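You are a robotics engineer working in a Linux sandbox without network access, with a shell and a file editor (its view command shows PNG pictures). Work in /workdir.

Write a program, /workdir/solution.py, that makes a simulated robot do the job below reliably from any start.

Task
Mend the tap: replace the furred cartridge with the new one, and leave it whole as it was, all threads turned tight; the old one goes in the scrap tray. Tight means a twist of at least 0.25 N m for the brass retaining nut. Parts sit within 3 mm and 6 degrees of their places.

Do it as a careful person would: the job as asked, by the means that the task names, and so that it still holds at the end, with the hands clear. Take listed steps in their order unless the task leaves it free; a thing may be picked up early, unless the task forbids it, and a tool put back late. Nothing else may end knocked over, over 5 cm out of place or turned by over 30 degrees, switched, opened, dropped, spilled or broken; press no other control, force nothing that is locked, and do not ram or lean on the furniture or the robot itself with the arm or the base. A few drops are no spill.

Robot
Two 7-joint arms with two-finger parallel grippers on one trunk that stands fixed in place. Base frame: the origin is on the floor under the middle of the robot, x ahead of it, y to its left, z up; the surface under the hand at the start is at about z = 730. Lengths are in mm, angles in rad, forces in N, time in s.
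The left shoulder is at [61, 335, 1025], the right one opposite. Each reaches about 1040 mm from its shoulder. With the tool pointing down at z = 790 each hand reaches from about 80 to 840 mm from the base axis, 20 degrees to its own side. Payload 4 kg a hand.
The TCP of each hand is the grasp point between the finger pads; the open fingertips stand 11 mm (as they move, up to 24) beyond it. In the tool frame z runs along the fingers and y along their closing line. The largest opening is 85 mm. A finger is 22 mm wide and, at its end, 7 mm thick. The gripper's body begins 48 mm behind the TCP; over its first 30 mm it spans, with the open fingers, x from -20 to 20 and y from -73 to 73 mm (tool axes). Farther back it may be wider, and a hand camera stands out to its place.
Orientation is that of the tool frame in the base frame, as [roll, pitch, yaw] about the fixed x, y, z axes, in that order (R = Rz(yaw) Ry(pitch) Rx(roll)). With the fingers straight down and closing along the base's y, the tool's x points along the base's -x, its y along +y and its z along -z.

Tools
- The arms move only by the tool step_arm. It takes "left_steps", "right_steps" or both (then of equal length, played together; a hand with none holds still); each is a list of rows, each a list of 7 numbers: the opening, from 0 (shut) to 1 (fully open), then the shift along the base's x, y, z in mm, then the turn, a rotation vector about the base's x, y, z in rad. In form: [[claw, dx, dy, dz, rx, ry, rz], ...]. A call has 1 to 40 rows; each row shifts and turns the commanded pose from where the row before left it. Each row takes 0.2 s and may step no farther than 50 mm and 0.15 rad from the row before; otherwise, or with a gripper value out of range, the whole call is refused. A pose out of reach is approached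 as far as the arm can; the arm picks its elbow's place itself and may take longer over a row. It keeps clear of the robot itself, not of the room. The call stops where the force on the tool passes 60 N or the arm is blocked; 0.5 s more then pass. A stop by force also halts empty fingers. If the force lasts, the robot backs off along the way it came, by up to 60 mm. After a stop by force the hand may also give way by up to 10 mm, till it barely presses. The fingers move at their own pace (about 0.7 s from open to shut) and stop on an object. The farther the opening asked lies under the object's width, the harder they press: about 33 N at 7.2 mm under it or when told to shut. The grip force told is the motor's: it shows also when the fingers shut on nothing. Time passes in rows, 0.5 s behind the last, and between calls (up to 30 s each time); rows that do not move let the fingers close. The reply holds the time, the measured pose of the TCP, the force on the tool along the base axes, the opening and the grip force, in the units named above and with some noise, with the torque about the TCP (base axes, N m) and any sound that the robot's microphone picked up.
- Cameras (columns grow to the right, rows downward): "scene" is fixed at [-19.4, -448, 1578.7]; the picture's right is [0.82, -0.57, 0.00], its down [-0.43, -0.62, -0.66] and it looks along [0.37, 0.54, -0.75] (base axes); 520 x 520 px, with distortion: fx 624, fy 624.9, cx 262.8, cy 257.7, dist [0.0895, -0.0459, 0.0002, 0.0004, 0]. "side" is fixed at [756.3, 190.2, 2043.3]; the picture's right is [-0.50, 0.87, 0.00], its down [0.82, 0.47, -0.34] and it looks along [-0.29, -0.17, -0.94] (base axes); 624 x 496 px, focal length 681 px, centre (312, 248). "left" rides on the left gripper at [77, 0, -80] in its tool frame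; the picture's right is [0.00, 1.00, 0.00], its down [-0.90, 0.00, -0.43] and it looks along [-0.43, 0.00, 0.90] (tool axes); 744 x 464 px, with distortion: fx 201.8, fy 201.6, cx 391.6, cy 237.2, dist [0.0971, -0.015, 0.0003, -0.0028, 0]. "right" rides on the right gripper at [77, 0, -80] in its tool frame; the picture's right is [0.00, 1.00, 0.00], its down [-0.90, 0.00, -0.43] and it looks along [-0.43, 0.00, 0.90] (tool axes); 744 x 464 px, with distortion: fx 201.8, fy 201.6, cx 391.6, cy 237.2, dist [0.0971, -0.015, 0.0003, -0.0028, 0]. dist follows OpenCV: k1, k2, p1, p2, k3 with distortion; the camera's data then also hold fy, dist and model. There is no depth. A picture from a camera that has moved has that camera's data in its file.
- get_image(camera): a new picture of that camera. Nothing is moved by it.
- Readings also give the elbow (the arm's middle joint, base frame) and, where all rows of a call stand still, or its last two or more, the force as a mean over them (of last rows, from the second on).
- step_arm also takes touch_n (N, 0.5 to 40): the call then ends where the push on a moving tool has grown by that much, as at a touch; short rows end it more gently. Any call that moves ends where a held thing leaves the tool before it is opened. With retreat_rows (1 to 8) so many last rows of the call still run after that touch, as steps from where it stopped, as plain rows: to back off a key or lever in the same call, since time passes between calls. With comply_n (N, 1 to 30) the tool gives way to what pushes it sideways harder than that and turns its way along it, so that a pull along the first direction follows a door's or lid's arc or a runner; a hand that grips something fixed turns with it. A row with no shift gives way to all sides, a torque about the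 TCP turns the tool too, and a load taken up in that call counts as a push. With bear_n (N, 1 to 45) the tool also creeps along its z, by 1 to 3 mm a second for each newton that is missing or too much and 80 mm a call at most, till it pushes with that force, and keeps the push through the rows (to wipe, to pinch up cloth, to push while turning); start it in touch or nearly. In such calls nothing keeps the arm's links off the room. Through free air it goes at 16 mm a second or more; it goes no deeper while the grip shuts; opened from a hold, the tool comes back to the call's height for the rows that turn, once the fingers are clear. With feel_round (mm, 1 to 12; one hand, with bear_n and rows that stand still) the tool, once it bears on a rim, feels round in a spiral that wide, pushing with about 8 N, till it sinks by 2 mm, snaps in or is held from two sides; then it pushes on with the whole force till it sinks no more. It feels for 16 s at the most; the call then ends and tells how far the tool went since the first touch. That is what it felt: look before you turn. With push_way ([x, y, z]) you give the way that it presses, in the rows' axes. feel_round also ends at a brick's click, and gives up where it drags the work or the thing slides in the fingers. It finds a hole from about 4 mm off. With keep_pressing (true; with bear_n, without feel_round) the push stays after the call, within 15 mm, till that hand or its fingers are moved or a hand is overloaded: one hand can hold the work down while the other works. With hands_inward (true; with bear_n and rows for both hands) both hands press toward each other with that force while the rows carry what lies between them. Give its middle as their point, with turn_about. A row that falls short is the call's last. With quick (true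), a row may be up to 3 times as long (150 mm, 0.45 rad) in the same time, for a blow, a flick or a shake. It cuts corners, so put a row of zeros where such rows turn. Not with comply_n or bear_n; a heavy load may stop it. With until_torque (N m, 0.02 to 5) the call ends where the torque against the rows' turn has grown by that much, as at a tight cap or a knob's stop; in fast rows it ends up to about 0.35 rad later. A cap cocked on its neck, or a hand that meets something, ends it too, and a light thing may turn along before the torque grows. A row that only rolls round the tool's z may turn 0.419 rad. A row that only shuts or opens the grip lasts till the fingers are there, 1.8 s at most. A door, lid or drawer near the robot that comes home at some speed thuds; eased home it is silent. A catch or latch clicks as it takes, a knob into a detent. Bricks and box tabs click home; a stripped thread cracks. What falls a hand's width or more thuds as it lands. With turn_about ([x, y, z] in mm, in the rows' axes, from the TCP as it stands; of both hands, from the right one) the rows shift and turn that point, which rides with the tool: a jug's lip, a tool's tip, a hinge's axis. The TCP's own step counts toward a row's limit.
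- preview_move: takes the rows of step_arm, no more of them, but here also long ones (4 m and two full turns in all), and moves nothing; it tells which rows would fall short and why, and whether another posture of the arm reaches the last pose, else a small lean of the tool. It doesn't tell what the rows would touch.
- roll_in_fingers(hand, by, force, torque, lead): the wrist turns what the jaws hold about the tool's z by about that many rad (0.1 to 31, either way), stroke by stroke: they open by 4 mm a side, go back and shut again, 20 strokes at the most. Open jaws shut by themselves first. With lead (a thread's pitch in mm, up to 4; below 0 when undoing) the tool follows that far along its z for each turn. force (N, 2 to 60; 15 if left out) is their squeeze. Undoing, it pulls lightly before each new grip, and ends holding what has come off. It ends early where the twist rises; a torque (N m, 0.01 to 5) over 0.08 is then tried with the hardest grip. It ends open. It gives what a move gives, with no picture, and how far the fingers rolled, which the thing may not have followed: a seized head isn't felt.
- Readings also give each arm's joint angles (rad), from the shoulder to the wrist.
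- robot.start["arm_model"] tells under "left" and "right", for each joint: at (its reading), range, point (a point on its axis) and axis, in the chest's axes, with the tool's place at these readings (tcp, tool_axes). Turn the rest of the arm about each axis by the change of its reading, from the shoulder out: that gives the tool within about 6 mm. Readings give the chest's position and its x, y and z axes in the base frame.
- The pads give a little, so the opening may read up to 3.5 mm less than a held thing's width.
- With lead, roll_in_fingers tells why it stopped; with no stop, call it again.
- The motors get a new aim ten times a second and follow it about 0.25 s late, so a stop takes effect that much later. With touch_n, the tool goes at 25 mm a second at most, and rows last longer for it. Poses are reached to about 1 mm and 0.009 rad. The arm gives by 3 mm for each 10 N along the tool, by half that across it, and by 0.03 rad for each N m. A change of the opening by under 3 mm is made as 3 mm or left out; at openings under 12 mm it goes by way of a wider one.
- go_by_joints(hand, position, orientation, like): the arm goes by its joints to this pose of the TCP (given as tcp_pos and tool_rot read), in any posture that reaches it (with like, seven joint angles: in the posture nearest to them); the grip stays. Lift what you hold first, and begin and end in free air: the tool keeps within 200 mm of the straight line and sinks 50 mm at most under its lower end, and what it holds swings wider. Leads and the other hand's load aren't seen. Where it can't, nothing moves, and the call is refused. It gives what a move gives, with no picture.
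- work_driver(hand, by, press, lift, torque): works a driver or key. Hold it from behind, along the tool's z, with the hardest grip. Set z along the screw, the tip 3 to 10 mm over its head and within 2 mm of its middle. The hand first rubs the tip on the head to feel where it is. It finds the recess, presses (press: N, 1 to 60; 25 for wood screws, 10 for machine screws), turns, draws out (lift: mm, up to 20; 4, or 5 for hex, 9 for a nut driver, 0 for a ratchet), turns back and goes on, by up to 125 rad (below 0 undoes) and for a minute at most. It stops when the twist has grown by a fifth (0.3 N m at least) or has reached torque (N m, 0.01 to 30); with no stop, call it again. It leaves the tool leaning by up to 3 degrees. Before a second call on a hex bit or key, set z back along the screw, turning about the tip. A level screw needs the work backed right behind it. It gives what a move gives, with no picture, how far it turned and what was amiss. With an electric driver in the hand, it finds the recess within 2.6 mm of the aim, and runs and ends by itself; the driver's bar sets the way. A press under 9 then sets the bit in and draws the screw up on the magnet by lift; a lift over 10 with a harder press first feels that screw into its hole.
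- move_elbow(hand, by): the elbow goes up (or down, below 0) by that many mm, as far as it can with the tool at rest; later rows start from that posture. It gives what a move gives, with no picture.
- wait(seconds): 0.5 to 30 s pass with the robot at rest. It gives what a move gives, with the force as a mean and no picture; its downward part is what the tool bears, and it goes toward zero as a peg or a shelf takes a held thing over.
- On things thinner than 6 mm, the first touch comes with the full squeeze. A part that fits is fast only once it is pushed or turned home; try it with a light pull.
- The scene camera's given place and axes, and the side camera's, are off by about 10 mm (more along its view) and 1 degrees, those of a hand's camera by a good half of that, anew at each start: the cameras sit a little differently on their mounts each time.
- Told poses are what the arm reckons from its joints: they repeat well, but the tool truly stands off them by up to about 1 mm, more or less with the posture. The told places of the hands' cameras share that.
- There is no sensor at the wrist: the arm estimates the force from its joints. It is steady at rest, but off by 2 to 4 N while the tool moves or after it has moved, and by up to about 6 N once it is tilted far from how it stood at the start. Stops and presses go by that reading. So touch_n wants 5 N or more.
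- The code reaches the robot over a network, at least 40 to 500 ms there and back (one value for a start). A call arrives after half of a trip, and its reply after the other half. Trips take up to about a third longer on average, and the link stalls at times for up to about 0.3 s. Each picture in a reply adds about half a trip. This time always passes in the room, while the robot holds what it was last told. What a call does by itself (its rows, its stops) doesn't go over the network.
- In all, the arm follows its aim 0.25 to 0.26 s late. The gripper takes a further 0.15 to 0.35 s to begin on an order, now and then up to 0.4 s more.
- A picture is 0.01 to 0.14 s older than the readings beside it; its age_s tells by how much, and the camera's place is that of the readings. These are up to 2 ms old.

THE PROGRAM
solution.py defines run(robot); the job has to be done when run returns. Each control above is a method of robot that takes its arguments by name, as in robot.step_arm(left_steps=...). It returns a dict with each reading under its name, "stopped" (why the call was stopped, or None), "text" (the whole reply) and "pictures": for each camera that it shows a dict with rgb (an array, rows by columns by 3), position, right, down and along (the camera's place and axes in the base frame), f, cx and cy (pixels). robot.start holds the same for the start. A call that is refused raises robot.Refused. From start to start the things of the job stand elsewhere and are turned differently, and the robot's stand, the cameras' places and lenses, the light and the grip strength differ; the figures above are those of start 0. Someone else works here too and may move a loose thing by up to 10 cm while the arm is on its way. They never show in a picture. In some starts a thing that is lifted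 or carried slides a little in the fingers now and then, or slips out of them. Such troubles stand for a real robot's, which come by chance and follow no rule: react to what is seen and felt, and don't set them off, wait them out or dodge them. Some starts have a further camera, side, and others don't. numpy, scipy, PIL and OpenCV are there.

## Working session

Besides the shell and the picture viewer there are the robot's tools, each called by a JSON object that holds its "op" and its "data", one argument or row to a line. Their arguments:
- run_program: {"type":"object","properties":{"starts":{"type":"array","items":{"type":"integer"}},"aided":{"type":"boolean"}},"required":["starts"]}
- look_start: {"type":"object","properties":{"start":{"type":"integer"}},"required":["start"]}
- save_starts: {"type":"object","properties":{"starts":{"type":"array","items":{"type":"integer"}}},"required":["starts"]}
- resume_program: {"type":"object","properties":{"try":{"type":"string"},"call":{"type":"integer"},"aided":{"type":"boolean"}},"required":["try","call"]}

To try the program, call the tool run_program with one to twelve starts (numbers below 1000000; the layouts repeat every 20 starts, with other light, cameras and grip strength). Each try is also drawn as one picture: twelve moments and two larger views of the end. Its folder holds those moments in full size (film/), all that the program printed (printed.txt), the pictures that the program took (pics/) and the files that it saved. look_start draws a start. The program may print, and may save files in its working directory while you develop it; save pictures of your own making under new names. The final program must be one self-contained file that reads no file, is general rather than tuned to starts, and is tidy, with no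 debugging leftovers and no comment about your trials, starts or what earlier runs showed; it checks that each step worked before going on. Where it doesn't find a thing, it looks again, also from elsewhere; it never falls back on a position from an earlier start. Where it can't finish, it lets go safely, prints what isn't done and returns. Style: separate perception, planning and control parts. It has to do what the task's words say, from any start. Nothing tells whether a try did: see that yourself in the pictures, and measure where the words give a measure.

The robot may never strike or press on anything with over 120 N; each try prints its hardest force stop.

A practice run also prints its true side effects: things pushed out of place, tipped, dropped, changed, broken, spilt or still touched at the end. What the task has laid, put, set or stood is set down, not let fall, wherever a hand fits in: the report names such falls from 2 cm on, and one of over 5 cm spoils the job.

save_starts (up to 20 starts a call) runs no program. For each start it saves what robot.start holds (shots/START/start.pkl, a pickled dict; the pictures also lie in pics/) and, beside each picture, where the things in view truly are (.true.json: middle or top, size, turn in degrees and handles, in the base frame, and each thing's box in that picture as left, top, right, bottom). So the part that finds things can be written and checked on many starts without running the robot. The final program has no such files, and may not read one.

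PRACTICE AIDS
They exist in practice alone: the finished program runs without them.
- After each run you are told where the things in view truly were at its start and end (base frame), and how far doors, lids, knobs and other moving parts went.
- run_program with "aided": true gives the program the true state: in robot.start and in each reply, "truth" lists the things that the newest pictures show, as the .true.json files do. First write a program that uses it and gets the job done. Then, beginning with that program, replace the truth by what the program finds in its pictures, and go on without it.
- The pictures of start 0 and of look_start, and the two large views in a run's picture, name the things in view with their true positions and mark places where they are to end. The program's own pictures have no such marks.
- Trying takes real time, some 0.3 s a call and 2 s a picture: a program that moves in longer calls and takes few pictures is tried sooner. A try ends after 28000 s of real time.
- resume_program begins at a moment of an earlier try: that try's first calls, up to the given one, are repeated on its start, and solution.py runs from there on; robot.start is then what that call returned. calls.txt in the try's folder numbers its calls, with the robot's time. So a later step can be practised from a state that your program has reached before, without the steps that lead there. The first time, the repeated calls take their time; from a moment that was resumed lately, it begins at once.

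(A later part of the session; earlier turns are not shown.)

```bash
cd /workdir && ls runs/056_start1210/pics | grep png | tail -8 && python - <<'E'
from PIL import Image
import glob
fs=sorted(glob.glob('runs/056_start1210/pics/*.png'))[-5:-1]
M=Image.new('RGB',(1600,1200))
for i,f in enumerate(fs):
    im=Image.open(f).convert('RGB').crop((231,120,551,360)).resize((800,600),Image.LANCZOS); M.paste(im,((i%2)*800,(i//2)*600))
M.save('m1210.png')
E
cat src/p5*.py; grep -ho "chrome tap lever middle[^;]*;" -r runs/0[45]*/printed.txt | head -3
```

```text
406_right.png
410_right.png
436_right.png
441_left.png
447_left.png
450_left.png
472_left.png
476_right.png
# ======================================================================================================================
# Perception: the scene
# ======================================================================================================================

CELL = 3.0
MAP = level_grid(np.arange(60, 960, CELL), np.arange(-780, 780, CELL), 0.0)

LIKELY, SURE = 0.18, 0.25   # the merit that a match needs to be looked into, and to be believed where it is expected


def certain(thing):
    """The merit that an unexpected match needs: much else is grey, and olive stands out little from wood."""
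    return {"grey": 0.36, "olive": 0.26}.get(thing.colour, 0.31)


def cells(points):
    """The indices of the map's cells under these points."""
    index = np.round((points[..., :2] - MAP[0, 0, :2]) / CELL).astype(int)
    return tuple(np.moveaxis(np.clip(index, 0, np.array(MAP.shape[:2]) - 1), -1, 0))


def disc(radius):
    return cv2.getStructuringElement(cv2.MORPH_ELLIPSE, (2 * round(radius / CELL) + 1,) * 2)


def peaks(strength, spacing, least):
    """The places of a map's highest values, the highest first, no nearer to each other than `spacing`."""
    strength = strength.copy()
    while strength.max() > least:
        row, column = np.unravel_index(strength.argmax(), strength.shape)
        yield MAP[row, column]
        cv2.circle(strength, (int(column), int(row)), int(spacing / CELL), least, -1)


class HandCamera:
    """A hand's camera. How it sits on its mount is found from the wide open fingers in its pictures."""

    NOMINAL = Pose([76.6, 0, -79.8], np.array([[0, 1, 0], [-0.9025, 0, -0.4307], [-0.4307, 0, 0.9025]]).T)

    def __init__(self, pictures, tool, table):
        """`tool` is the pose at which the first picture was taken, which has to show the table."""
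        views, axes = [View(picture, self.NOMINAL) for picture in pictures], self.NOMINAL.rot.T
        rough = fit(finger_edges(), views, [], shifts(18, axes), 0.5)
        fine = fit(rough.body, views, [], shifts(1.2, axes) + turns(0.03, axes), 0.04)
        self.mount, self.trusted = fine.body.pose.inverse() @ self.NOMINAL, fine.edges > 0.55
        view = View(pictures[0], tool @ self.mount)
        points = level_grid(np.arange(330, 600, 8.0), np.arange(-450, 450, 8.0), table)
        self.wood = np.median(view.sample(view.rgb, points)[view.shows(points, [])], 0)

    def view(self, picture, hands):
        """`hands` are the bodies of the camera's own hand and of any other that may be in the way."""
        return View(picture, hands[0].pose @ self.mount, self.wood, hands)


class Scene:
    """What is where, as far as it has been seen."""

    def __init__(self):
        self.table = 730.0
        self.bodies = {}
        self.mounted = [OLD, *reversed(COVERS)]
        self.bare = self.top = self.tall = np.zeros(MAP.shape[:2], np.uint8)

    def others(self, thing):
        left_out = [TAP, *self.mounted] if thing is TAP else [thing]
        return [body for other, body in self.bodies.items() if other not in left_out]

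    def seat(self, part):
        return self.bodies[TAP].pose.raised(part.seat)

    def model(self, thing):
        return self.with_parts(TAP.shape) if thing is TAP else thing.shape

    def with_parts(self, solid):
        return Body(solid, *[part.shape.at(Pose(UP * part.seat)) for part in self.mounted])

    def note(self, thing, pose):
        self.bodies[thing] = thing.shape.at(pose)
        if thing is TAP:
            self.bodies.update({part: part.shape.at(self.seat(part)) for part in self.mounted})

    def forget(self, part):
        self.bodies.pop(part, None)
        self.mounted = [other for other in self.mounted if other is not part]

    def map_table(self, views):
        """Where the bare table shows in any of the views, and how far its top reaches."""
        wood = np.max([smooth(view.sample(view.layer("wood"), MAP + UP * self.table), 1.5) for view in views], 0)
        bare = cv2.morphologyEx((wood > 0.5).astype(np.uint8), cv2.MORPH_OPEN, disc(9))
        outline = max(cv2.findContours(bare, cv2.RETR_EXTERNAL, cv2.CHAIN_APPROX_SIMPLE)[0], key=cv2.contourArea)
        self.top = cv2.fillConvexPoly(np.zeros_like(bare), cv2.convexHull(outline), 1)
        self.bare = cv2.morphologyEx(bare, cv2.MORPH_CLOSE, disc(9)) * self.top

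    def map_background(self):
        """Whatever hides the table behind the tap counts as tall, and is left alone."""
        behind = MAP[..., 0] > self.bodies[TAP].pose.pos[0] + 110
        self.tall = cv2.morphologyEx((1 - self.bare) * behind, cv2.MORPH_OPEN, disc(30))
        self.top = self.top * (1 - self.tall)

    def inland(self, margin):
        """A map of the table's top without a margin along its edges."""
        return cv2.erode(self.top, disc(margin))

    def haunts(self, thing):
        """A map of where the thing is looked for; the floor beyond the edge might pass for a grey one."""
        return self.inland(15) if thing.colour == "grey" else cv2.dilate(self.top, disc(6))

    def relief(self, bodies):
        """A map of the height of the table with these bodies on it."""
        heights = np.full(MAP.shape[:2], self.table, np.float32)
        for body in bodies:
            skin = body.skin()
            window = tuple(slice(*ends) for ends in cells(np.array([skin.min(0) - CELL, skin.max(0) + 2 * CELL])))
            points = MAP[window] + UP * skin[:, 2].max()
            for _ in range(25):
                points[..., 2] -= np.maximum(body.distance(points) - 1.5, 0)
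            heights[window] = np.maximum(heights[window], (points[..., 2] - 1.5) * (body.distance(points) < 2))
        return heights

    def ground(self, thing):
        """A map of the surfaces that the thing may be lying on."""
        bases = [body for base, body in self.bodies.items() if base in (TRAY, BOARD) and thing.seat]
        if thing.seat and TAP in self.bodies:
            bases.append(Body(SLAB).at(self.bodies[TAP].pose))
        return self.relief(bases)

    def guesses(self, thing, views, near, reach):
        """The thing in each way of resting at each place where its colour shows."""
        shape, ground, cover = self.model(thing), self.ground(thing), self.others(thing)
        points, size = MAP + UP * (ground[..., None] + shape.middle()[2]), np.ptp(shape.points[:, 1])
        strength = 0
        for view in views:
            found = view.sample(view.layer(thing.colour), points) * self.haunts(thing)
            found *= (found > 0.2) & (np.linalg.norm(MAP - near * [1, 1, 0], axis=-1) < reach + size)
            found[found > 0] *= view.shows(points[found > 0], cover)
            strength = strength + smooth(found, size / 5 / CELL)
        most = 6 if not thing.seat else 150 if thing.colour == "grey" else 25
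        for seed in first(most, peaks(strength, max(20, size / 2), 0.12)):
            yield [shape.at(Pose(rot=rot)).stood(seed + UP * ground[cells(seed)]) for rot in thing.rests()]

    def weeded(self, thing, views):
        """The views without the edges of the other things on the table, which might pass for this thing's."""
        return [view.without([body for body in self.others(thing) if body in self.others(TAP)]) for view in views]

    def search(self, thing, views, near=np.zeros(3), reach=np.inf):
        """The matches that the views bear out best, the best first."""
        cover, leeway = self.others(thing), max(12, np.ptp(thing.shape.points[:, 1]) / 4)
        views, rough = self.weeded(thing, views), []
        for guesses in self.guesses(thing, views, near, reach):
            rough += best_first([fit(guess, views, cover, shifts(leeway), leeway / 4) for guess in guesses])[:4]
        rough = best_first(rough)[:20 if thing.seat else 8]
        fine = [self.refine(thing, match.body, views, leeway / 2, 0.3) for match in rough]
        if thing.seat and np.linalg.norm((thing.shape.at(self.seat(thing)).middle() - near)[:2]) < reach:
            fine += [self.threaded(thing, views, height) for height in np.arange(0, 155 - thing.seat, 12)]
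        return best_first(match for match in fine if self.haunts(thing)[cells(match.body.middle())])

    def threaded(self, part, views, height):
        """Fit a part that is on the tap's axis, about that high above its seat."""
        body = part.shape.at(self.seat(part).raised(height))
        return fit(body, views, self.others(part), shifts(5, [UP]) + turns(0.2) * part.symmetry)

    def refine(self, thing, body, views, leeway, angle):
        """Fit a resting thing's place and heading."""
        headed = thing.symmetry or np.sin(body.tilt()) > 0.1
        return fit(body, views, self.others(thing), shifts(leeway) + turns(angle) * bool(headed))

    def askew(self, part, body, views):
        """Fit a part that may lean or hang in any way."""
        views = self.weeded(part, views)
        match = fit(body, views, self.others(part), shifts(7, np.eye(3)) + turns(0.45, np.eye(3)[:2]))
        return self.refine(part, match.body, views, 2, 0.1)

    def follow(self, thing, view):
        """Fit a thing anew near where it was, or farther off if it was moved. Tells whether the view shows it."""
        body = self.model(thing).at(self.bodies[thing].pose)
        match = self.refine(thing, body, [view], 7, 0.12)
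        if match.merit < SURE:
            match = best_first([match] + self.search(thing, [view], body.middle(), 120))[0]
            if match.merit < certain(thing):
                return False
        if thing is TAP:
            match = fit(self.with_parts(COLUMN).at(match.body.pose), [view], [], shifts(2.5), 0.05)
        self.note(thing, match.body.pose)
        return True

    def spot(self, thing, views):
        """Note the thing where the views show it best. Tells whether they show it."""
        matches = [match for match in self.search(thing, views) if match.merit > LIKELY]
        if matches:
            self.note(thing, matches[0].body.pose)
        return bool(matches)

    def suspects(self, thing, view):
        """A few bodies at different places that deserve a closer look."""
        bodies, matches = [], self.search(thing, [view])
        on_tap = [match.body for match in matches if thing.seat and self.is_on_tap(match.body)]
        for match in best_first(matches + [self.askew(thing, body, [view]) for body in on_tap[:1]]):
            apart = all(np.linalg.norm(match.body.middle() - body.middle()) > 30 for body in bodies)
            if match.merit > LIKELY and apart:
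                bodies.append(match.body)
        return bodies[:3]

    def examine(self, thing, views, near):
        """Note the thing if close views show it near that place, however it may lean. Tells whether they do."""
        resting = self.search(thing, views, near, 15)
        starts = {(round(match.body.tilt()), self.is_on_tap(match.body)): match.body
                  for match in reversed(resting) if thing.seat}
        askew = [self.askew(thing, body, views) for body in starts.values()]
        best = max(resting + askew, key=lambda match: match.merit * (1 if match in resting else 0.8), default=None)
        if not best or best.merit < certain(thing):
            return False
        self.note(thing, self.settled(thing, best.body.pose) if thing.seat else best.body.pose)
        return True

    def settled(self, part, pose):
        """The pose as it has to be: a ring has no underside, and a part about at its seat sits on the tap's axis."""
        seat = self.seat(part)
        if part in RINGS and pose.rot[2, 2] < 0:
            pose = pose @ Pose(UP * part.height(), FLIP)
        if np.linalg.norm(pose.pos - seat.pos) > 8 or pose.rot[2, 2] < 0.97:
            return pose
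        height = np.clip(pose.pos[2] - seat.pos[2], 0, part.proud)
        return Pose(seat.pos + UP * height, turn(UP * heading(pose.rot[:, 0])))

    def is_seated(self, part, view):
        """Whether the view shows the part at its seat and rightly headed. Its height is told better by touch."""
        match, least = self.threaded(part, [view], 0), LIKELY if part in RINGS else SURE
        off = self.seat(part).inverse() @ match.body.pose
        return match.merit > least and off.pos[2] < 4.8 and abs(heading(off.rot[:, 0])) < 0.07

    def is_scrapped(self, part):
        inside = self.bodies[TRAY].pose.inward(self.bodies[part].middle())
        return np.all(np.abs(inside) < [55, 45, 50])

    def is_fast(self, part, body):
        """Whether the part, as that body, sits where it may be snapped or screwed on."""
        return part.proud > 0 and np.linalg.norm(body.pose.pos - self.seat(part).pos) < 7 and body.tilt() < 0.25

    def is_hidden(self, part, body, tool):
        """Whether other things hide much of a loose part from the camera of a hand at that pose."""
        points = body.skin()[::5]
        eyes = np.broadcast_to(tool.outward(HandCamera.NOMINAL.pos), points.shape)
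        return not self.is_on_tap(body) and Body(*self.others(part)).hides(points, eyes).mean() > 0.4

    def is_on_tap(self, body):
        return np.linalg.norm((body.pose.pos - self.bodies[TAP].pose.pos)[:2]) < 20

    def way_out(self, body):
        """How far a part has to rise to be clear of the tap, or of what else it rests on."""
        tap = self.model(TAP).at(self.bodies[TAP].pose)
        return 15 + self.is_on_tap(body) * max(0, tap.skin()[:, 2].max() - body.skin()[:, 2].min())

    def way_aside(self, points):
        """The shift that gets these points out from under the spout."""
        tap = self.bodies[TAP].pose
        x, y, z = tap.inward(points).T
        end, half, side = SPOUT.low[0] - 8, SPOUT.high[1] + 6, np.sign(y.mean())
        under = (end < x) & (x < 0) & (np.abs(y) < half) & (z < SPOUT.high[2])
        if abs(y.mean()) > half:
            return tap.rot[:, 1] * side * np.max(half - side * y[under], initial=0)
        return tap.rot[:, 0] * np.min(end - x[under], initial=0)

    def held(self, part, body, view, hand):
        """Fit a carried part: it stays as it was gripped, unless it is plainly seen to have sunk or swung."""
        across, closing, _ = hand.rot.T
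        spin = turns(0.1, [body.pose.rot[:, 2]]) * part.symmetry
        kept = fit(body, [view], [], shifts(0.8, [UP]), 0.05)
        sunk = best_first(fit(body.moved(Pose(-UP * depth)), [view], [], shifts(3, [UP]), 0.05)
                          for depth in range(4, 30, 6))[0]
        swung = []
        for start in (kept.body, sunk.body):
            swing = 0.3 * np.r_[np.cross(closing, start.middle() - hand.outward(UP * 12)), closing]
            swung.append(fit(start, [view], [], shifts(3, [UP]) + shifts(1, [across]) + [swing] + spin, 0.05))
        doubt = 0.14 if part in RINGS else 0.08     # a ring's outline tells little of its distance and tilt
        best = sunk if sunk.merit > kept.merit + doubt / 2 else kept
        return max(best, *swung, key=lambda match: match.merit - doubt * (match is not best))
```

View /workdir/m1210.png

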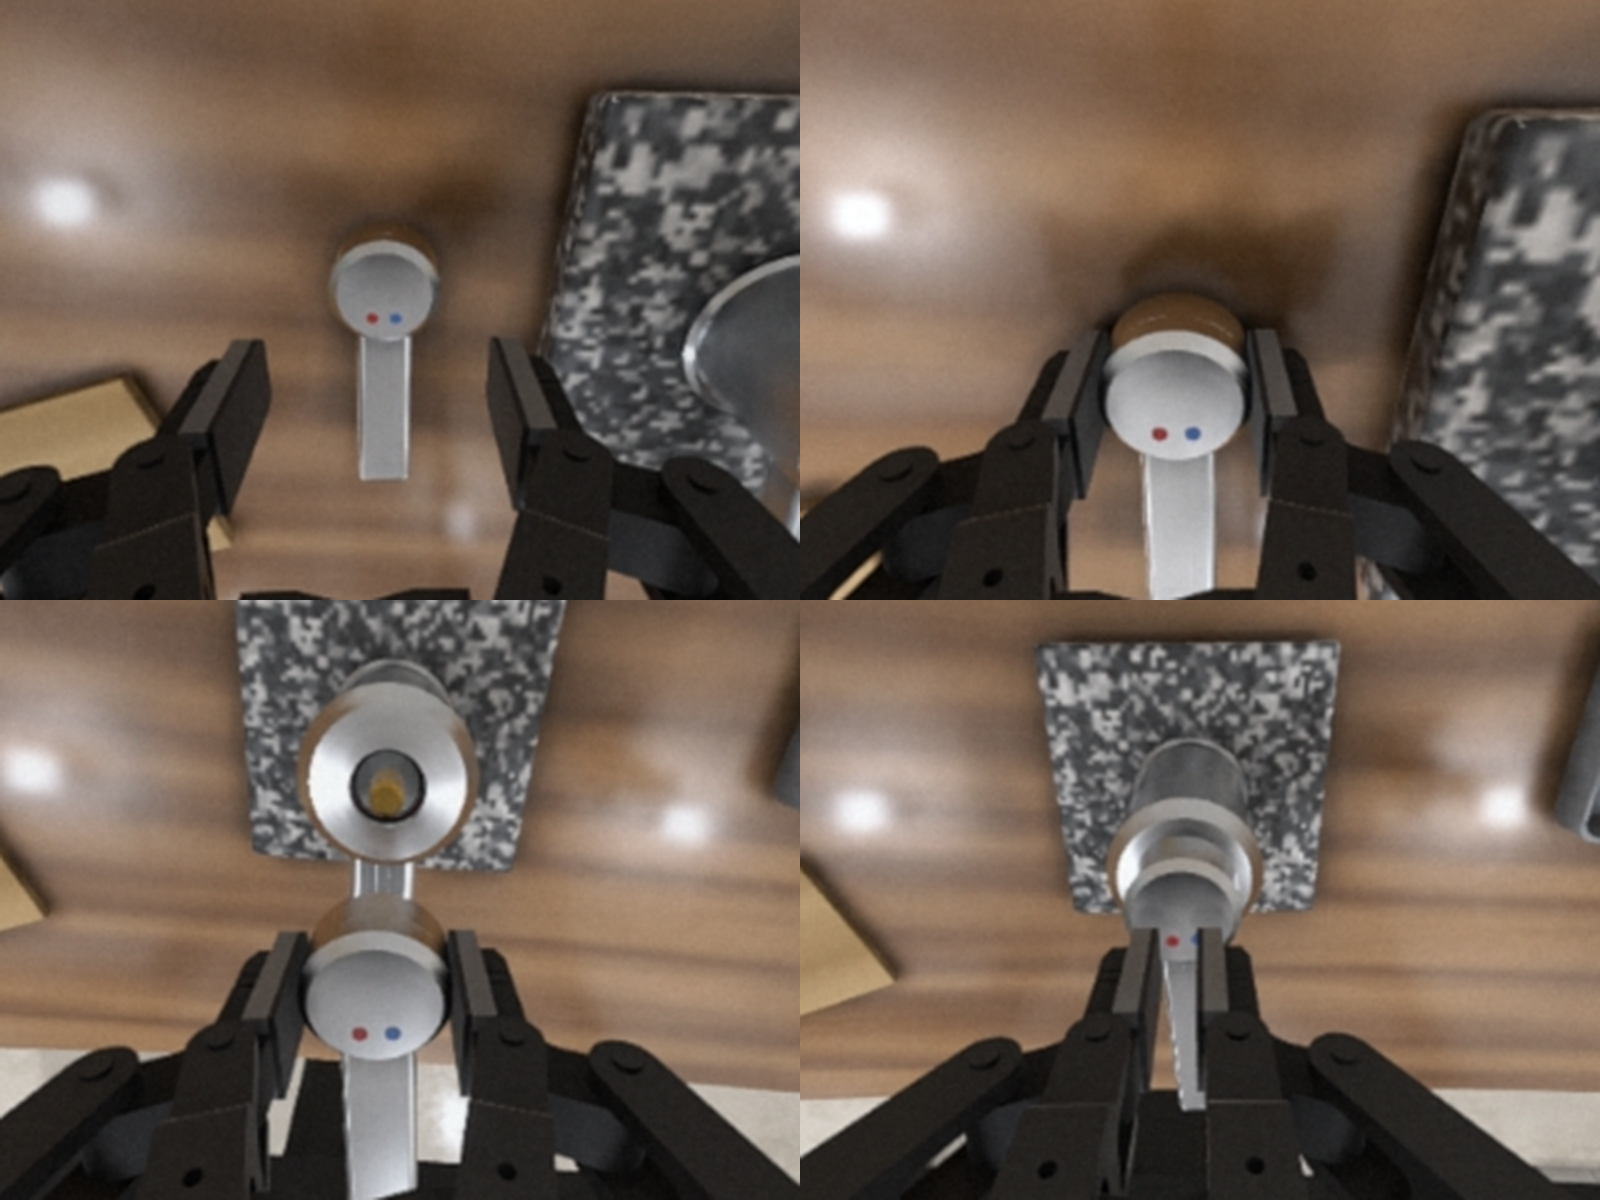

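```bash
cd /workdir && cat src/p1*.py src/p3*.py; cat runs/056_start1210/pics/450_left.json; ls *.py; ls runs/056_start1210/pics | grep png | tr '\n' ' '
```

```text
# ======================================================================================================================
# Perception: pictures
# ======================================================================================================================

# Brightness, red against green and blue against green (logarithms, the table's wood being 0): mean, spread.
COLOURS = {
    "wood": ((0.0, 0.0, 0.0), (0.6, 0.07, 0.07)),
    "board": ((0.25, -0.03, -0.11), (0.25, 0.04, 0.05)),
    "grey": ((0.3, -0.22, 0.22), (0.7, 0.08, 0.08)),
    "black": ((-1.3, -0.18, 0.18), (0.45, 0.14, 0.14)),
    "red": ((-1.0, 0.65, 0.12), (0.7, 0.25, 0.15)),
    "blue": ((-0.5, -0.5, 0.58), (0.7, 0.16, 0.18)),
    "brass": ((-0.2, 0.05, -0.6), (0.9, 0.2, 0.25)),
    "olive": ((-0.5, -0.11, -0.08), (0.5, 0.06, 0.08)),
}


class View:
    """One picture with its lens, the camera's pose, the table's colour in it and what hides part of it."""

    def __init__(self, picture, camera, wood=None, cover=()):
        self.camera, self.eye, self.wood, self.cover = camera, camera.pos, wood, list(cover)
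        self.rgb, self.layers = picture["rgb"].astype(np.float32), {}
        self.focal = np.float32([picture["f"], picture.get("fy", picture["f"])])
        self.centre = np.float32([picture["cx"], picture["cy"]])
        self.dist = np.float32(picture.get("dist", np.zeros(5)))

    def project(self, points):
        """Pixels (column, row) of points; what is out of sight lands far outside."""
        x, y, depth = np.moveaxis(self.camera.inward(points).astype(np.float32), -1, 0)
        x, y = x / np.maximum(depth, 1), y / np.maximum(depth, 1)
        r2 = x * x + y * y
        k1, k2, p1, p2, k3 = self.dist
        gain = 1 + r2 * (k1 + r2 * (k2 + r2 * k3)) + 2 * (p1 * y + p2 * x)
        pixels = np.stack([(x * gain + p2 * r2) * self.focal[0] + self.centre[0],
                           (y * gain + p1 * r2) * self.focal[1] + self.centre[1]], -1)
        pixels[(r2 > 4.5) | (depth < 1)] = -1e4
        return pixels

    def shows(self, points, cover):
        """Which points lie in the picture and behind none of those bodies."""
        pixels = self.project(points)
        seen = np.all((pixels > 0) & (pixels < np.array(self.rgb.shape[1::-1]) - 1), -1)
        rays = self.eye - points
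        ends = self.eye - 25 * rays / np.linalg.norm(rays, axis=-1, keepdims=True)
        for body in cover + self.cover:
            seen[seen] = ~body.hides(points[seen], ends[seen])
        return seen

    def layer(self, kind, blur=0.0):
        """A picture of how well each pixel has a colour, is "speckled", or lies on "edges" (by doubled angle)."""
        if (kind, blur) in self.layers:
            return self.layers[kind, blur]
        if blur:
            layer = smooth(self.layer(kind), blur)
        elif kind in COLOURS:
            tones = np.log((smooth(self.rgb, 0.6) + 6) / (self.wood + 6))
            mean, spread = COLOURS[kind]
            off = (tones @ np.array([[0, 1, 0], [1, -1, -1], [0, 0, 1]]) - mean) / spread
            layer = 1 / (1 + (np.sum(off ** 2, 2) / 4) ** 2)
        else:
            tones = smooth(np.log(self.rgb + 30), 0.6)
            across, down = (cv2.Sobel(tones, -1, *way, scale=1 / 8) for way in ((1, 0), (0, 1)))
            edges = np.dstack([(across ** 2 - down ** 2).sum(2), 2 * (across * down).sum(2)])
            energy = smooth((across ** 2 + down ** 2).sum(2), 2.5)
            if kind == "edges":
                layer = edges / (2 * energy + 0.002)[..., None]
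            else:
                corners = energy - np.linalg.norm(smooth(edges, 2.5), axis=2)
                layer = self.layer("grey") * corners / (corners + 0.005)
        self.layers[kind, blur] = layer.astype(np.float32)
        return self.layers[kind, blur]

    def without(self, bodies):
        """The same view, but blind to the edges that these bodies account for."""
        view, edges = copy.copy(self), self.layer("edges").copy()
        for body in bodies:
            points = body.marks(self.eye)[0]
            points = points[self.shows(points, bodies)]
            radii = 1.5 + 1.5 * self.focal[0] / np.linalg.norm(points - self.eye, axis=1)
            for (column, row), radius in zip(self.project(points), radii):
                cv2.circle(edges, (round(column), round(row)), round(radius), (0, 0), -1)
        view.layers = {("edges", 0.0): edges}
        return view

    def sample(self, image, points):
        """The values of an image where a two-dimensional array of points is seen; 0 outside."""
        return cv2.remap(image, self.project(points), None, cv2.INTER_LINEAR)


def smooth(image, blur):
    return cv2.GaussianBlur(image, (0, 0), blur)
# ======================================================================================================================
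# Perception: fitting bodies to pictures
# ======================================================================================================================

def shifts(reach, axes=np.eye(3)[:2]):
    """Freedoms of a fit: shifts along these axes, by default the level ones."""
    return [np.r_[axis * reach, 0, 0, 0] for axis in axes]


def turns(reach, axes=(UP,)):
    """Freedoms of a fit: turns about these axes, by default the upright one."""
    return [np.r_[0, 0, 0, axis * reach] for axis in axes]


class Sighting:
    """The points on a body's edges and faces that a view should show, in the body's own frame."""

    def __init__(self, body, view, cover):
        edges, ways, dots, colours = body.marks(view.eye)
        points = np.r_[edges, dots]
        facing = ~body.hides(points, np.broadcast_to(view.eye, points.shape))
        seen = facing.copy()
        seen[facing] = view.shows(points[facing], cover)
        on_edge, on_face = np.split(seen, [len(edges)])
        self.view, self.share = view, seen.sum() / min(facing.sum(), 500)
        self.edges, self.ways = body.pose.inward(edges[on_edge]), ways[on_edge] @ body.pose.rot
        self.faces = {colour: body.pose.inward(dots[on_face & (colours == colour)]) for colour in set(colours[on_face])}

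    def agreement(self, body, changes, step):
        """How well the picture shows the body after each small change (shift, turn about its middle).

        Gives three pairs of a sum and its weight: for the edges, for the edges that run in the direction
        least borne out, and for the faces' colours.
        """
        view, middle, sums = self.view, body.middle(), np.zeros((3, 2, len(changes)))
        blur = 0.7 * 2 ** max(0, round(np.log2(step * view.focal[0] / np.linalg.norm(view.eye - middle))))
        rots, centres = turn(changes[:, 3:]).transpose(0, 2, 1), middle + changes[:, None, :3]

        def sample(kind, points):
            return view.sample(view.layer(kind, blur), (body.pose.outward(points) - middle) @ rots + centres)

        if len(self.edges):
            run = view.project(body.pose.outward(self.edges + self.ways)) - view.project(body.pose.outward(self.edges))
            weights, angles = np.minimum(np.linalg.norm(run, axis=1), 1), 2 * np.arctan2(run[:, 1], run[:, 0])
            doubled = np.c_[np.cos(angles), np.sin(angles)]
            found = -np.sum(sample("edges", self.edges) * doubled, -1) * weights
            for row, values in enumerate((found, weights)):
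                sums[0, row] = values.sum(-1)
                sums[1, row] = values.sum(-1) - np.linalg.norm(values @ doubled, axis=-1)
        for colour, dots in self.faces.items():
            sums[2, 0] += sample(colour, dots).sum(1)
            sums[2, 1] += len(dots)
        return sums


@dataclass
class Match:
    """A body as fitted to pictures: how its edges, its worst edges and its colours agree, and how much shows."""
    body: Body
    edges: float
    worst: float
    colours: float
    share: float

    @property
    def merit(self):
        return min(self.edges, 1.3 * self.worst) * min(self.colours / 0.4, 1) * min(self.share / 0.6, 1)


def best_first(matches):
    return sorted(matches, key=lambda match: -match.merit)


def fit(body, views, cover, freedoms, finest=0.1):
    """Search from coarse to fine for the pose near the body's own that the pictures bear out best.

    Each freedom is the largest change that is tried at first, either way; `finest` is the last step in mm.
    """
    freedoms = np.array(freedoms)
    count = 3 if len(freedoms) < 4 else 2
    grid = np.array(list(itertools.product(np.arange(-count, count + 1) / count, repeat=len(freedoms))))
    sighted_at = np.inf
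    while True:
        if np.abs(body.skin() - sighted_at).max() > 2:
            sighted_at, sightings = body.skin(), [Sighting(body, view, cover) for view in views]
        changes, step = grid @ freedoms, np.linalg.norm(freedoms[:, :3], axis=1).max() / count
        sums = sum(sighting.agreement(body, changes, step) for sighting in sightings)
        edges, worst, colours = sums[:, 0] / (sums[:, 1] + [[10], [10], [3]])
        best = np.argmax(edges + 0.3 * colours - 1e-4 * np.sum(grid ** 2, 1))
        rot, middle = turn(changes[best, 3:]), body.middle()
        body = body.at(Pose(middle + changes[best, :3] - rot @ middle, rot) @ body.pose)
        if step < finest:
            return Match(body, edges[best], worst[best], colours[best], max(sighting.share for sighting in sightings))
        freedoms = freedoms / 2
{"position": [620.0, -14.0, 1005.0], "right": [0.0884, -0.9961, 0.0014], "down": [-0.8991, -0.0792, 0.4305], "along": [-0.4288, -0.0394, -0.9026], "f": 201.8, "cx": 391.6, "cy": 237.2, "fy": 201.6, "dist": [0.0971, -0.015, 0.0003, -0.0028, 0], "model": "radial", "age_s": 0.026}aided1.py
aided2.py
aided3.py
cfg.py
chk.py
dev.py
e1.py
ed.py
exp1.py
exp2.py
exp3_body.py
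final_a.py
final_b.py
fx.py
hook.py
lg.py
lib0.py
mkcfg.py
mont.py
res.py
res2.py
shapes0.py
solution.py
spy.py
st.py
t1.py
t10.py
t11.py
t12.py
t13.py
t14.py
t15.py
t16.py
t17.py
t18.py
t19.py
t2.py
t20.py
t21.py
t22.py
t23.py
t24.py
t25.py
t26.py
t27.py
t28.py
t29.py
t3.py
t30.py
t31.py
t32.py
t33.py
t34.py
t35.py
t36.py
t37.py
t38.py
t39.py
t4.py
t40.py
t41.py
t42.py
t43.py
t44.py
t45.py
t46.py
t47.py
t48.py
t49.py
t5.py
t50.py
t6.py
t7.py
t8.py
t9.py
000_left.png 000_right.png 000_scene.png 000_side.png 006_right.png 008_right.png 012_left.png 014_left.png 021_left.png 033_right.png 040_right.png 053_right.png 059_right.png 066_right.png 078_left.png 084_left.png 096_left.png 101_left.png 107_right.png 116_right.png 120_right.png 125_right.png 128_right.png 135_right.png 183_right.png 189_right.png 192_right.png 199_right.png 203_right.png 208_right.png 211_right.png 217_right.png 221_right.png 226_right.png 232_left.png 238_left.png 241_left.png 258_left.png 264_right.png 272_right.png 276_right.png 289_right.png 292_right.png 299_right.png 302_right.png 369_right.png 372_right.png 378_right.png 382_right.png 397_right.png 400_right.png 406_right.png 410_right.png 436_right.png 441_left.png 447_left.png 450_left.png 472_left.png 476_right.png 
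```

```bash
cd /workdir && cat src/p6*.py | sed -n 1,330p
```

```text
# ======================================================================================================================
# Planning
# ======================================================================================================================

HOVER = 55.0
YAWS = sorted(np.arange(-5, 7) * np.pi / 6, key=abs)
LEANS = (0, 0.3, -0.3, 0.66, -0.66, 0.87)      # above 0 the camera is on the upper side
PULLING_LEAN = 0.66                             # leaves room for the hand that holds the tap down
MEETING = np.array([450.0, 0.0, 1030.0])        # where a part changes hands


@dataclass
class Move:
    """An arm picks a part of some width at a pose of its tool, and leaves it as `put`.

    With no width, the shut fingertips drag the part. With a sequel, the other hand takes it over in mid air.
    """
    arm: "Arm"
    width: float
    pick: Pose
    put: Body = None
    final: bool = False
    sequel: "Move" = None

    @property
    def opening(self):
        return min(self.width + 20, OPEN) if self.width else 0

    def place(self, hold):
        """The tool's pose at the end, if the part has the pose `hold` in its frame."""
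        return self.put.pose @ hold.inverse()


def wanting(heights, points):
    """How far these points would have to rise to be above a map of heights."""
    return np.max(heights[cells(points)] - points[:, 2])


def tilted_to(axis, new_axis):
    normal = np.cross(axis, new_axis)
    return turn(normal * np.arctan2(np.linalg.norm(normal), axis @ new_axis) / max(np.linalg.norm(normal), 1e-9))


class Planner:
    """Plans moves and routes among all things but the part to be moved; with no part, as if the tap were whole."""

    def __init__(self, scene, arms, part=None):
        self.scene, self.arms, self.part = scene, arms, part
        covers = [] if part or TAP not in scene.bodies else [cover.shape.at(scene.seat(cover)) for cover in COVERS]
        relief = scene.relief(scene.others(part) + covers)
        free = scene.bare * (relief < scene.table + 1)
        self.room = cv2.distanceTransform(free.astype(np.uint8), cv2.DIST_L2, 5) * CELL
        relief[scene.tall > 0] = scene.table + 280
        self.close, self.wide = cv2.dilate(relief, disc(3)), cv2.dilate(relief, disc(18))

    def route(self, arm, goal, load=None):
        """Up, across and down to the goal: high with an empty hand, as low as is safe with a load."""
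        points = np.r_[hand_body(arm.opening).skin(), load.skin()] if load else hand_body(arm.claw).skin()
        safe = np.maximum(self.wide + 20, self.scene.table + (30 if load else 175))
        path = [arm.aim] + arm.sweep(arm.aim, goal, 25)
        lowest = min(arm.aim.pos[2], goal.pos[2]) if load else 0
        heights = [max(pose.pos[2] + wanting(safe, pose.outward(points)), lowest or pose.pos[2]) for pose in path]
        path = [pose.raised(max(heights[max(i - 1, 0):i + 2]) - pose.pos[2]) for i, pose in enumerate(path)]
        return [path[0], *path, path[-1], goal]

    def way_down(self, arm, load):
        """A route to just above a free spot where the load can be set down as it is held, the fingers downward."""
        pose = arm.pose if arm.pose.rot[2, 2] < -0.55 else Pose(arm.pose.pos, attitude(0))
        body = load.moved(pose)
        for move in self.parkings(Move(arm, arm.opening, pose), body, resting_axis(body)):
            return self.route(arm, move.place(load.pose).raised(40), load)
        return self.route(arm, Pose(self.spots(body.middle(), 50)[0] + UP * 130, attitude(0)), load)

    def allows(self, move, pose):
        """Whether the open hand can come down to this pose."""
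        return (move.arm.reaches(pose) and move.arm.reaches(self.overhead(pose))
                and wanting(self.close, pose.outward(hand_body(move.opening).skin())) < 0)

    def grasp(self, body, rot, aside):
        """The width gripped and the tool's pose, with the fingertips clear of the faces the part is to rest on."""
        axis = body.pose.rot[:, 2]
        lying = abs(axis[2]) < 0.8
        height, width = self.part.grips[-1 if lying else 0]
        if abs(rot[:, 1] @ axis) > 0.7:
            width = self.part.height()
        tip = body.pose.outward(UP * height) + rot @ [aside, 0, 9]
        for up in [axis] * bool(lying) + [UP]:
            tip = tip + up * max(0, np.min(body.skin() @ up) + 1.5 - tip @ up + 11 * abs(rot[:, 0] @ up))
        return width, Pose(tip - rot[:, 2] * fingertip(width), rot)

    def picks(self, arms, body):
        """The ways to take the part, the plainest first."""
        axis, leans = body.pose.rot[:, 2], LEANS
        if self.scene.is_fast(self.part, body):
            closings, leans = [-self.scene.bodies[TAP].pose.rot[:, 1]], [0 if self.part is NUT else PULLING_LEAN]
        elif self.part.symmetry:
            closings = [way * side for way in body.pose.rot.T[1:] if abs(way[2]) < 0.4 for side in (-1, 1)]
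        elif abs(axis[2]) < 0.99:
            closings = [level(heading(axis) + side * np.pi / 2) for side in (-1, 1)]
        else:
            closings = [tilted_to(UP * np.sign(axis[2]), axis) @ level(yaw - np.pi / 2) for yaw in YAWS]
        choices, asides = [], (0,) if self.part in RINGS else (0, 8, -8)
        for arm, closing, lean, aside in itertools.product(arms, closings, leans, asides):
            flat = level(heading(closing))
            yaw = wrap(heading(closing) + np.pi / 2)
            rot = tilted_to(flat, closing) @ turn(flat * lean) @ attitude(yaw)
            move = Move(arm, *self.grasp(body, rot, aside))
            if self.allows(move, move.pick):
                effort = arm.strain(move.pick) + np.linalg.norm(body.pose.pos - arm.shoulder) / 2000
                choices.append((abs(aside) + abs(lean) + 0.1 * abs(yaw) + effort, move))
        return [move for _, move in sorted(choices, key=lambda choice: choice[0])]

    def spots(self, near, room):
        """Places on the table with that much room round them, first those beside the tap and close to `near`."""
        tap = self.scene.bodies[TAP].pose
        away = [np.linalg.norm((MAP - pos)[..., :2], axis=-1) for pos in (tap.pos, near)]
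        toward_edge = np.maximum(-40 - tap.inward(MAP)[..., 0], 0)
        handy = (self.room > room) / (away[0] + 0.6 * away[1] + toward_edge)
        return [spot + UP * self.scene.table for spot in first(50, peaks(handy, 30, 0))]

    def puts(self, move, body, axis, spots):
        """The move with each possible way of ending it at one of the spots, the part's axis tilted as given."""
        hold = move.pick.inverse() @ body.pose
        rot = tilted_to(body.pose.rot[:, 2], axis) @ move.pick.rot
        if -rot[2, 2] < np.cos(0.95):
            return
        own_yaw = heading(rot @ hold.rot[:, 0]) if self.part is LEVER else yaw_and_swing(rot)[0]
        for yaw, spot in itertools.product(YAWS, spots):
            turned = turn(UP * (yaw - own_yaw)) @ rot
            ended = replace(move, put=body.at(Pose(rot=turned) @ hold).stood(spot))
            if self.allows(ended, ended.place(hold)):
                yield ended

    def parkings(self, move, body, axis):
        """Endings of the move on the bare table: first the roomy, handy and easy ones, then others."""
        hold, over_tap = move.pick.inverse() @ body.pose, self.overhead(self.scene.bodies[TAP].pose @ Pose(rot=FLIP))

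        def is_handy(ended):
            """An arm that reaches the tap can take the part from above."""
            yaw = heading(ended.put.pose.rot[:, 0]) * self.part.symmetry
            pick = Pose(ended.put.pose.pos + UP * 30, attitude(yaw))
            return any(arm.reaches(over_tap) and self.allows(replace(move, arm=arm), pick) for arm in self.arms)

        def is_easy(ended):
            return not any(map(move.arm.strain, move.arm.sweep(move.pick, ended.place(hold), 150, 0.4)))

        for room, demands in ((40, [is_handy, is_easy]), (40, [is_handy]), (20, [])):
            for ended in self.puts(move, body, axis, self.spots(body.middle(), room + 20)):
                if self.room[cells(ended.put.skin())].min() >= room and all(met(ended) for met in demands):
                    yield ended

    def finishing(self, move, body, goal):
        """Endings of the move at the goal: TAP, TRAY or, for None, upright on the table."""
        axis = body.pose.rot[:, 2]
        if goal is TRAY:
            floor = self.scene.bodies[TRAY].pose.outward(UP * 4)
            yield from self.puts(move, body, resting_axis(body), [floor])
        elif goal is None and axis[2] > 0.8:
            yield from self.parkings(move, body, UP)
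        elif goal is TAP and move.pick.rot[:, 2] @ axis < -0.995:
            hold, seat = move.pick.inverse() @ body.pose, self.scene.seat(self.part)
            as_held = attitude(0) @ hold.rot
            rot = seat.rot if self.part.symmetry else tilted_to(as_held[:, 2], UP) @ as_held
            ended = replace(move, put=body.at(Pose(seat.pos, rot)))
            if self.allows(ended, ended.place(hold)):
                yield ended

    def righting(self, move, body):
        """Endings of the move that stand the part upright on the table."""
        if abs(body.pose.rot[2, 2]) <= 0.8:
            yield from self.parkings(move, body, UP)
        if body.pose.rot[2, 2] < (0.8 if self.part is LEVER else -0.8):
            yield from self.handovers(move, body)

    def handovers(self, move, body):
        """Endings of the move that show the part's top to the other hand, which takes it and sets it down."""
        taker, hold = self.arms[move.arm is self.arms[0]], move.pick.inverse() @ body.pose
        (height, width), along, crosswise = self.part.grips[0], 0, heading(hold.rot[1])
        if self.part is LEVER:
            (along, height, width), crosswise = LEVER_HANDLE, 0
        for half_turn, spin in itertools.product((0, np.pi), YAWS):
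            shown = body.at(Pose(MEETING, turn([-taker.side * np.pi / 2, 0, 0]) @ turn(UP * spin)))
            grip = Pose([along, 0, height - 9 + fingertip(width)], attitude(crosswise + half_turn))
            giving, taking = replace(move, put=shown), Move(taker, width, shown.pose @ grip)
            if all(arm.reaches(pose) and abs(arm.wound(pose)) < 1.7
                   for arm, pose in ((move.arm, giving.place(hold)), (taker, taking.pick))):
                yield from (replace(giving, sequel=ended) for ended in first(1, self.parkings(taking, shown, UP)))

    def advances(self, moves, body, goal):
        """Endings of these moves that get the part to its goal, else stand it upright."""
        for move in moves:
            yield from (replace(ended, final=True) for ended in first(2, self.finishing(move, body, goal)))
        for move in moves:
            yield from (replace(ended, final=goal is None) for ended in first(2, self.righting(move, body)))

    def drags(self, arms, body):
        """Moves that drag the part clear of what hems it in, the shortest first."""
        ground, inland, heights = self.scene.ground(self.part), self.scene.inland(25), body.skin()[:, 2]
        tip = np.r_[body.pose.outward(UP * self.part.height() / 2)[:2], heights.max() - 4]
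        flat = body.at(Pose(rot=tilted_to(body.pose.rot[:, 2], resting_axis(body)) @ body.pose.rot))

        def overlap(body):
            return np.mean(ground[cells(body.skin())] > body.skin()[:, 2] + 2)

        for length, angle in itertools.product((30, 50, 75), YAWS):
            ways = np.outer([0, 0.5, 1], length * level(angle))
            start, halfway, put = (flat.stood(np.r_[spot[:2], min(ground[cells(spot)], heights.min() + 3)])
                                   for spot in body.middle() + ways)
            if (overlap(halfway) > overlap(start) / 2 or wanting(self.close, put.skin()) > 2
                    or not inland[cells(put.skin())].all()):
                continue
            for lean, yaw, arm in itertools.product(LEANS, YAWS, arms):
                rot = turn(level(yaw - np.pi / 2) * lean) @ attitude(yaw)
                move = Move(arm, 0, Pose(tip - rot[:, 2] * fingertip(0), rot), put)
                if all(self.allows(move, move.pick.shifted(way)) for way in ways):
                    yield move
                    break

    def plans(self, arms, goal):
        """Moves for `arms`, the best first. If none advances the part, it is shifted to where one does."""
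        body = self.scene.bodies[self.part]
        picks = sorted(self.picks(arms, body), key=lambda move: self.scene.is_hidden(self.part, body, move.pick))

        def is_useful(move):
            easy = [pick for pick in self.picks(self.arms, move.put) if pick.arm.strain(pick.pick) < 0.5]
            return not move.put.pose.is_near(body.pose, 25) and any(self.advances(easy, move.put, goal))

        yield from self.advances(picks, body, goal)
        for move in picks[:6]:
            yield from first(2, filter(is_useful, self.parkings(move, body, resting_axis(body))))
        if not self.scene.is_on_tap(body):
            yield from first(2, filter(is_useful, self.drags(arms, body)))
            yield from self.drags(arms, body)

    def stations(self, move):
        """The main poses that the tool goes through in a move."""
        place = move.place(move.pick.inverse() @ self.scene.bodies[self.part].pose)
        return [self.overhead(move.pick), move.pick, move.pick.raised(HOVER), place.raised(HOVER), place,
                self.overhead(place)]

    def overhead(self, pose):
        return pose.raised(self.scene.table + 215 - pose.pos[2])

    def vantage(self, arm, pose):
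        """The pose itself if the hand can be there; else the first such pose above it or toward home."""
        for share in np.linspace(0, 1, 30):
            option = pose.shifted(share * (arm.home.pos - pose.pos) * [1, 1, 0])
            option = option.raised(max(0, wanting(self.wide + 25, option.outward(hand_body(OPEN).skin()))))
            if arm.reaches(option) and arm.reaches(self.overhead(option)):
                return option
        return arm.home


def resting_axis(body):
    """The body's axis once it has settled on a level surface."""
    axis = body.pose.rot[:, 2]
    return UP * np.sign(axis[2]) if abs(axis[2]) > 0.8 else level(heading(axis))
```

```bash
cd /workdir && cat src/p0*.py | sed -n 1,110p; sed -n 1,80p src/p7*.py; cat t49.py | head -50
```

```text
"""Mends a mixer tap: takes it apart, scraps the furred cartridge, fits the new one and puts it together again.

Perception fits models of the things to the pictures of the hand cameras. Planning chooses grips, places and routes
on a height map of the table. Control makes the moves, checks each by sight and feel, and takes a part anew if it was
moved or has slipped. Lengths are in mm, angles in rad, forces in N.
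"""
import contextlib
import copy
import functools
import itertools
from dataclasses import dataclass, replace

import cv2
import numpy as np
from scipy.spatial.transform import Rotation

# ======================================================================================================================
# Geometry
# ======================================================================================================================

UP = np.array([0.0, 0.0, 1.0])
OPEN = 85.0
FLIP = np.diag([1.0, -1.0, -1.0])
NO_POINTS = np.zeros((0, 3))


def first(count, items):
    return itertools.islice(items, count)


def turn(vector):
    """Rotation matrix (or matrices) of a rotation vector (or vectors)."""
    return Rotation.from_rotvec(np.asarray(vector, float)).as_matrix()


def turn_between(old, new):
    return Rotation.from_matrix(new @ old.T).as_rotvec()


def wrap(angle):
    return (angle + np.pi) % (2 * np.pi) - np.pi


def heading(vector):
    return np.arctan2(vector[1], vector[0])


def level(angle):
    """The level unit vector with that heading."""
    return np.array([np.cos(angle), np.sin(angle), 0.0])


class Pose:
    """A frame: its origin and, as columns, its axes."""

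    def __init__(self, pos=(0, 0, 0), rot=np.eye(3)):
        self.pos, self.rot = np.array(pos, float), rot

    def __matmul__(self, inner):
        return Pose(self.outward(inner.pos), self.rot @ inner.rot)

    def inverse(self):
        return Pose(-self.pos @ self.rot, self.rot.T)

    def outward(self, points):
        return points @ self.rot.T + self.pos

    def inward(self, points):
        return (points - self.pos) @ self.rot

    def is_near(self, other, distance):
        return np.linalg.norm(self.pos - other.pos) < distance and np.trace(self.rot.T @ other.rot) > 2.9

    def shifted(self, shift):
        return Pose(self.pos + shift, self.rot)

    def raised(self, height):
        return self.shifted(UP * height)

    def backed(self, way):
        """Drawn back along its own z."""
        return self.shifted(-way * self.rot[:, 2])


def attitude(yaw, swing=np.zeros(3)):
    """Tool axes: fingers down, camera toward `yaw`, and all that swung about a level axis."""
    return turn(swing) @ turn(UP * yaw) @ FLIP


def yaw_and_swing(rot):
    """The inverse of `attitude`."""
    swing = np.cross(-UP, rot[:, 2])
    swing *= np.arccos(np.clip(-rot[2, 2], -1, 1)) / max(np.linalg.norm(swing), 1e-9)
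    return heading(turn(-swing) @ rot[:, 0]), swing
# ======================================================================================================================
# Control: one arm
# ======================================================================================================================

class Setback(Exception):
    """A step did not go as planned."""


class Arm:
    """One arm: its reach, its readings and its elementary moves."""

    UPPER, FORE, WRIST = 421.0, 314.0, 310.0

    def __init__(self, robot, hand):
        self.robot, self.hand = robot, hand
        self.side = 1 if hand == "left" else -1
        self.shoulder = np.array([60, 335 * self.side, 1025.0])
        self.home = Pose([480, 335 * self.side, 1080], attitude(0))
        self.claw = OPEN
        self.read(robot.start)
        self.aim = self.pose

    def read(self, reply):
        self.pose = Pose(reply[self.hand + "_tcp_pos"],
                         Rotation.from_euler("xyz", reply[self.hand + "_tool_rot"]).as_matrix())
        self.opening = reply[self.hand + "_opening"]
        self.support = reply[self.hand + "_ft_force"][2]
        self.twist = reply[self.hand + "_wrist_torque"][2]
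        self.stopped, self.heard = reply.get("stopped"), str(reply.get("heard"))
        self.joints = reply[self.hand + "_joint angles"]

    def body(self):
        return hand_body(self.opening).at(self.pose)

    def bearing(self, pos):
        return heading(pos - self.shoulder)

    def wound(self, pose):
        """How far the hand is turned from pointing its camera away from the shoulder."""
        return wrap(yaw_and_swing(pose.rot)[0] - self.bearing(pose.pos))

    def posture(self, pose):
        """At that pose with the elbow up: the span from shoulder to wrist, the forearm's roll, the wrist's bend."""
        way = pose.pos - self.WRIST * pose.rot[:, 2] - self.shoulder
        span = np.linalg.norm(way)
        droop = np.arccos(np.clip((span ** 2 + self.FORE ** 2 - self.UPPER ** 2) / (2 * span * self.FORE), -1, 1))
        sideways = level(heading(way) + np.pi / 2)
        forearm = turn(sideways * droop) @ way / span
        along, across = forearm @ pose.rot[:, 2], sideways @ pose.rot[:, 2]
        under = np.linalg.det([sideways, forearm, pose.rot[:, 2]])
        return span, np.arctan2(abs(across), under), np.arccos(along)

    def reaches(self, pose):
        """Whether the pose leaves elbow and wrist well inside their ranges, and clear of the other arm at home."""
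        span, _, bend = self.posture(pose)
        across = -self.side * pose.backed(self.WRIST).pos[1]
        return 290 < span < 705 and bend < 1.9 and abs(self.wound(pose)) < 2.3 and across < 190

    def strain(self, pose):
        """How far the wrist is out of the range in which it can't flip over."""
        roll = self.posture(pose)[1]
        return max(0, roll - 1.35, roll + abs(self.wound(pose)) - 2.35)

    def sweep(self, start, end, pace=45.0, rate=0.14):
        """Poses in steps of at most `pace` mm and `rate` rad from start to end, without winding the wrist up."""
        (yaw, swing), (yaw2, swing2) = [(self.bearing(pose.pos) + self.wound(pose), yaw_and_swing(pose.rot)[1])
                                        for pose in (start, end)]
        angle = abs(yaw2 - yaw) + np.linalg.norm(swing2 - swing)
        count = int(max(np.linalg.norm(end.pos - start.pos) / pace, angle / rate)) + 1
        return [Pose(start.pos + share * (end.pos - start.pos),
                     attitude(yaw + share * (yaw2 - yaw), swing + share * (swing2 - swing)))
                for share in np.arange(1, count + 1) / count]

    def path(self, poses, *steps):
        return [pose for start, end in zip([self.aim, *poses], poses) for pose in self.sweep(start, end, *steps)]

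    def rows(self, poses):
        return {self.hand + "_steps": [
            [self.claw / OPEN, *map(float, new.pos - old.pos), *map(float, turn_between(old.rot, new.rot))]
            for old, new in zip([self.aim, *poses], poses)]}
from t44 import *
def place(S,centre,yaw,pitch):
    rot=turn(UP*np.radians(yaw+90))@turn([0,pitch,0]); p=LEVER.shape.points
    S.forget(LEVER); S.note(LEVER,Pose(np.array(centre)-rot@((p.min(0)+p.max(0))/2),rot))
for d,c,yaw,pitch,goal in (('runs/040_start149',(457,-165,754),-109,-0.6,TAP),('runs/040_start153',(437,-119,869),-90,-0.53,None)):
    job=surveyed(d); S=job.scene; place(S,c,yaw,pitch); b=S.bodies[LEVER]
    pl=job.planner(LEVER); print(d,'on tap',S.is_on_tap(b),'picks',len(pl.picks(job.arms,b)),'wayout',S.way_out(b))
    for m in first(4,pl.plans(job.arms,goal)): print('  ',m.arm.hand,m.width,np.round(m.pick.pos),np.round(np.r_[yaw_and_swing(m.pick.rot)][:3],2),np.round(m.put.middle()),m.final)
```

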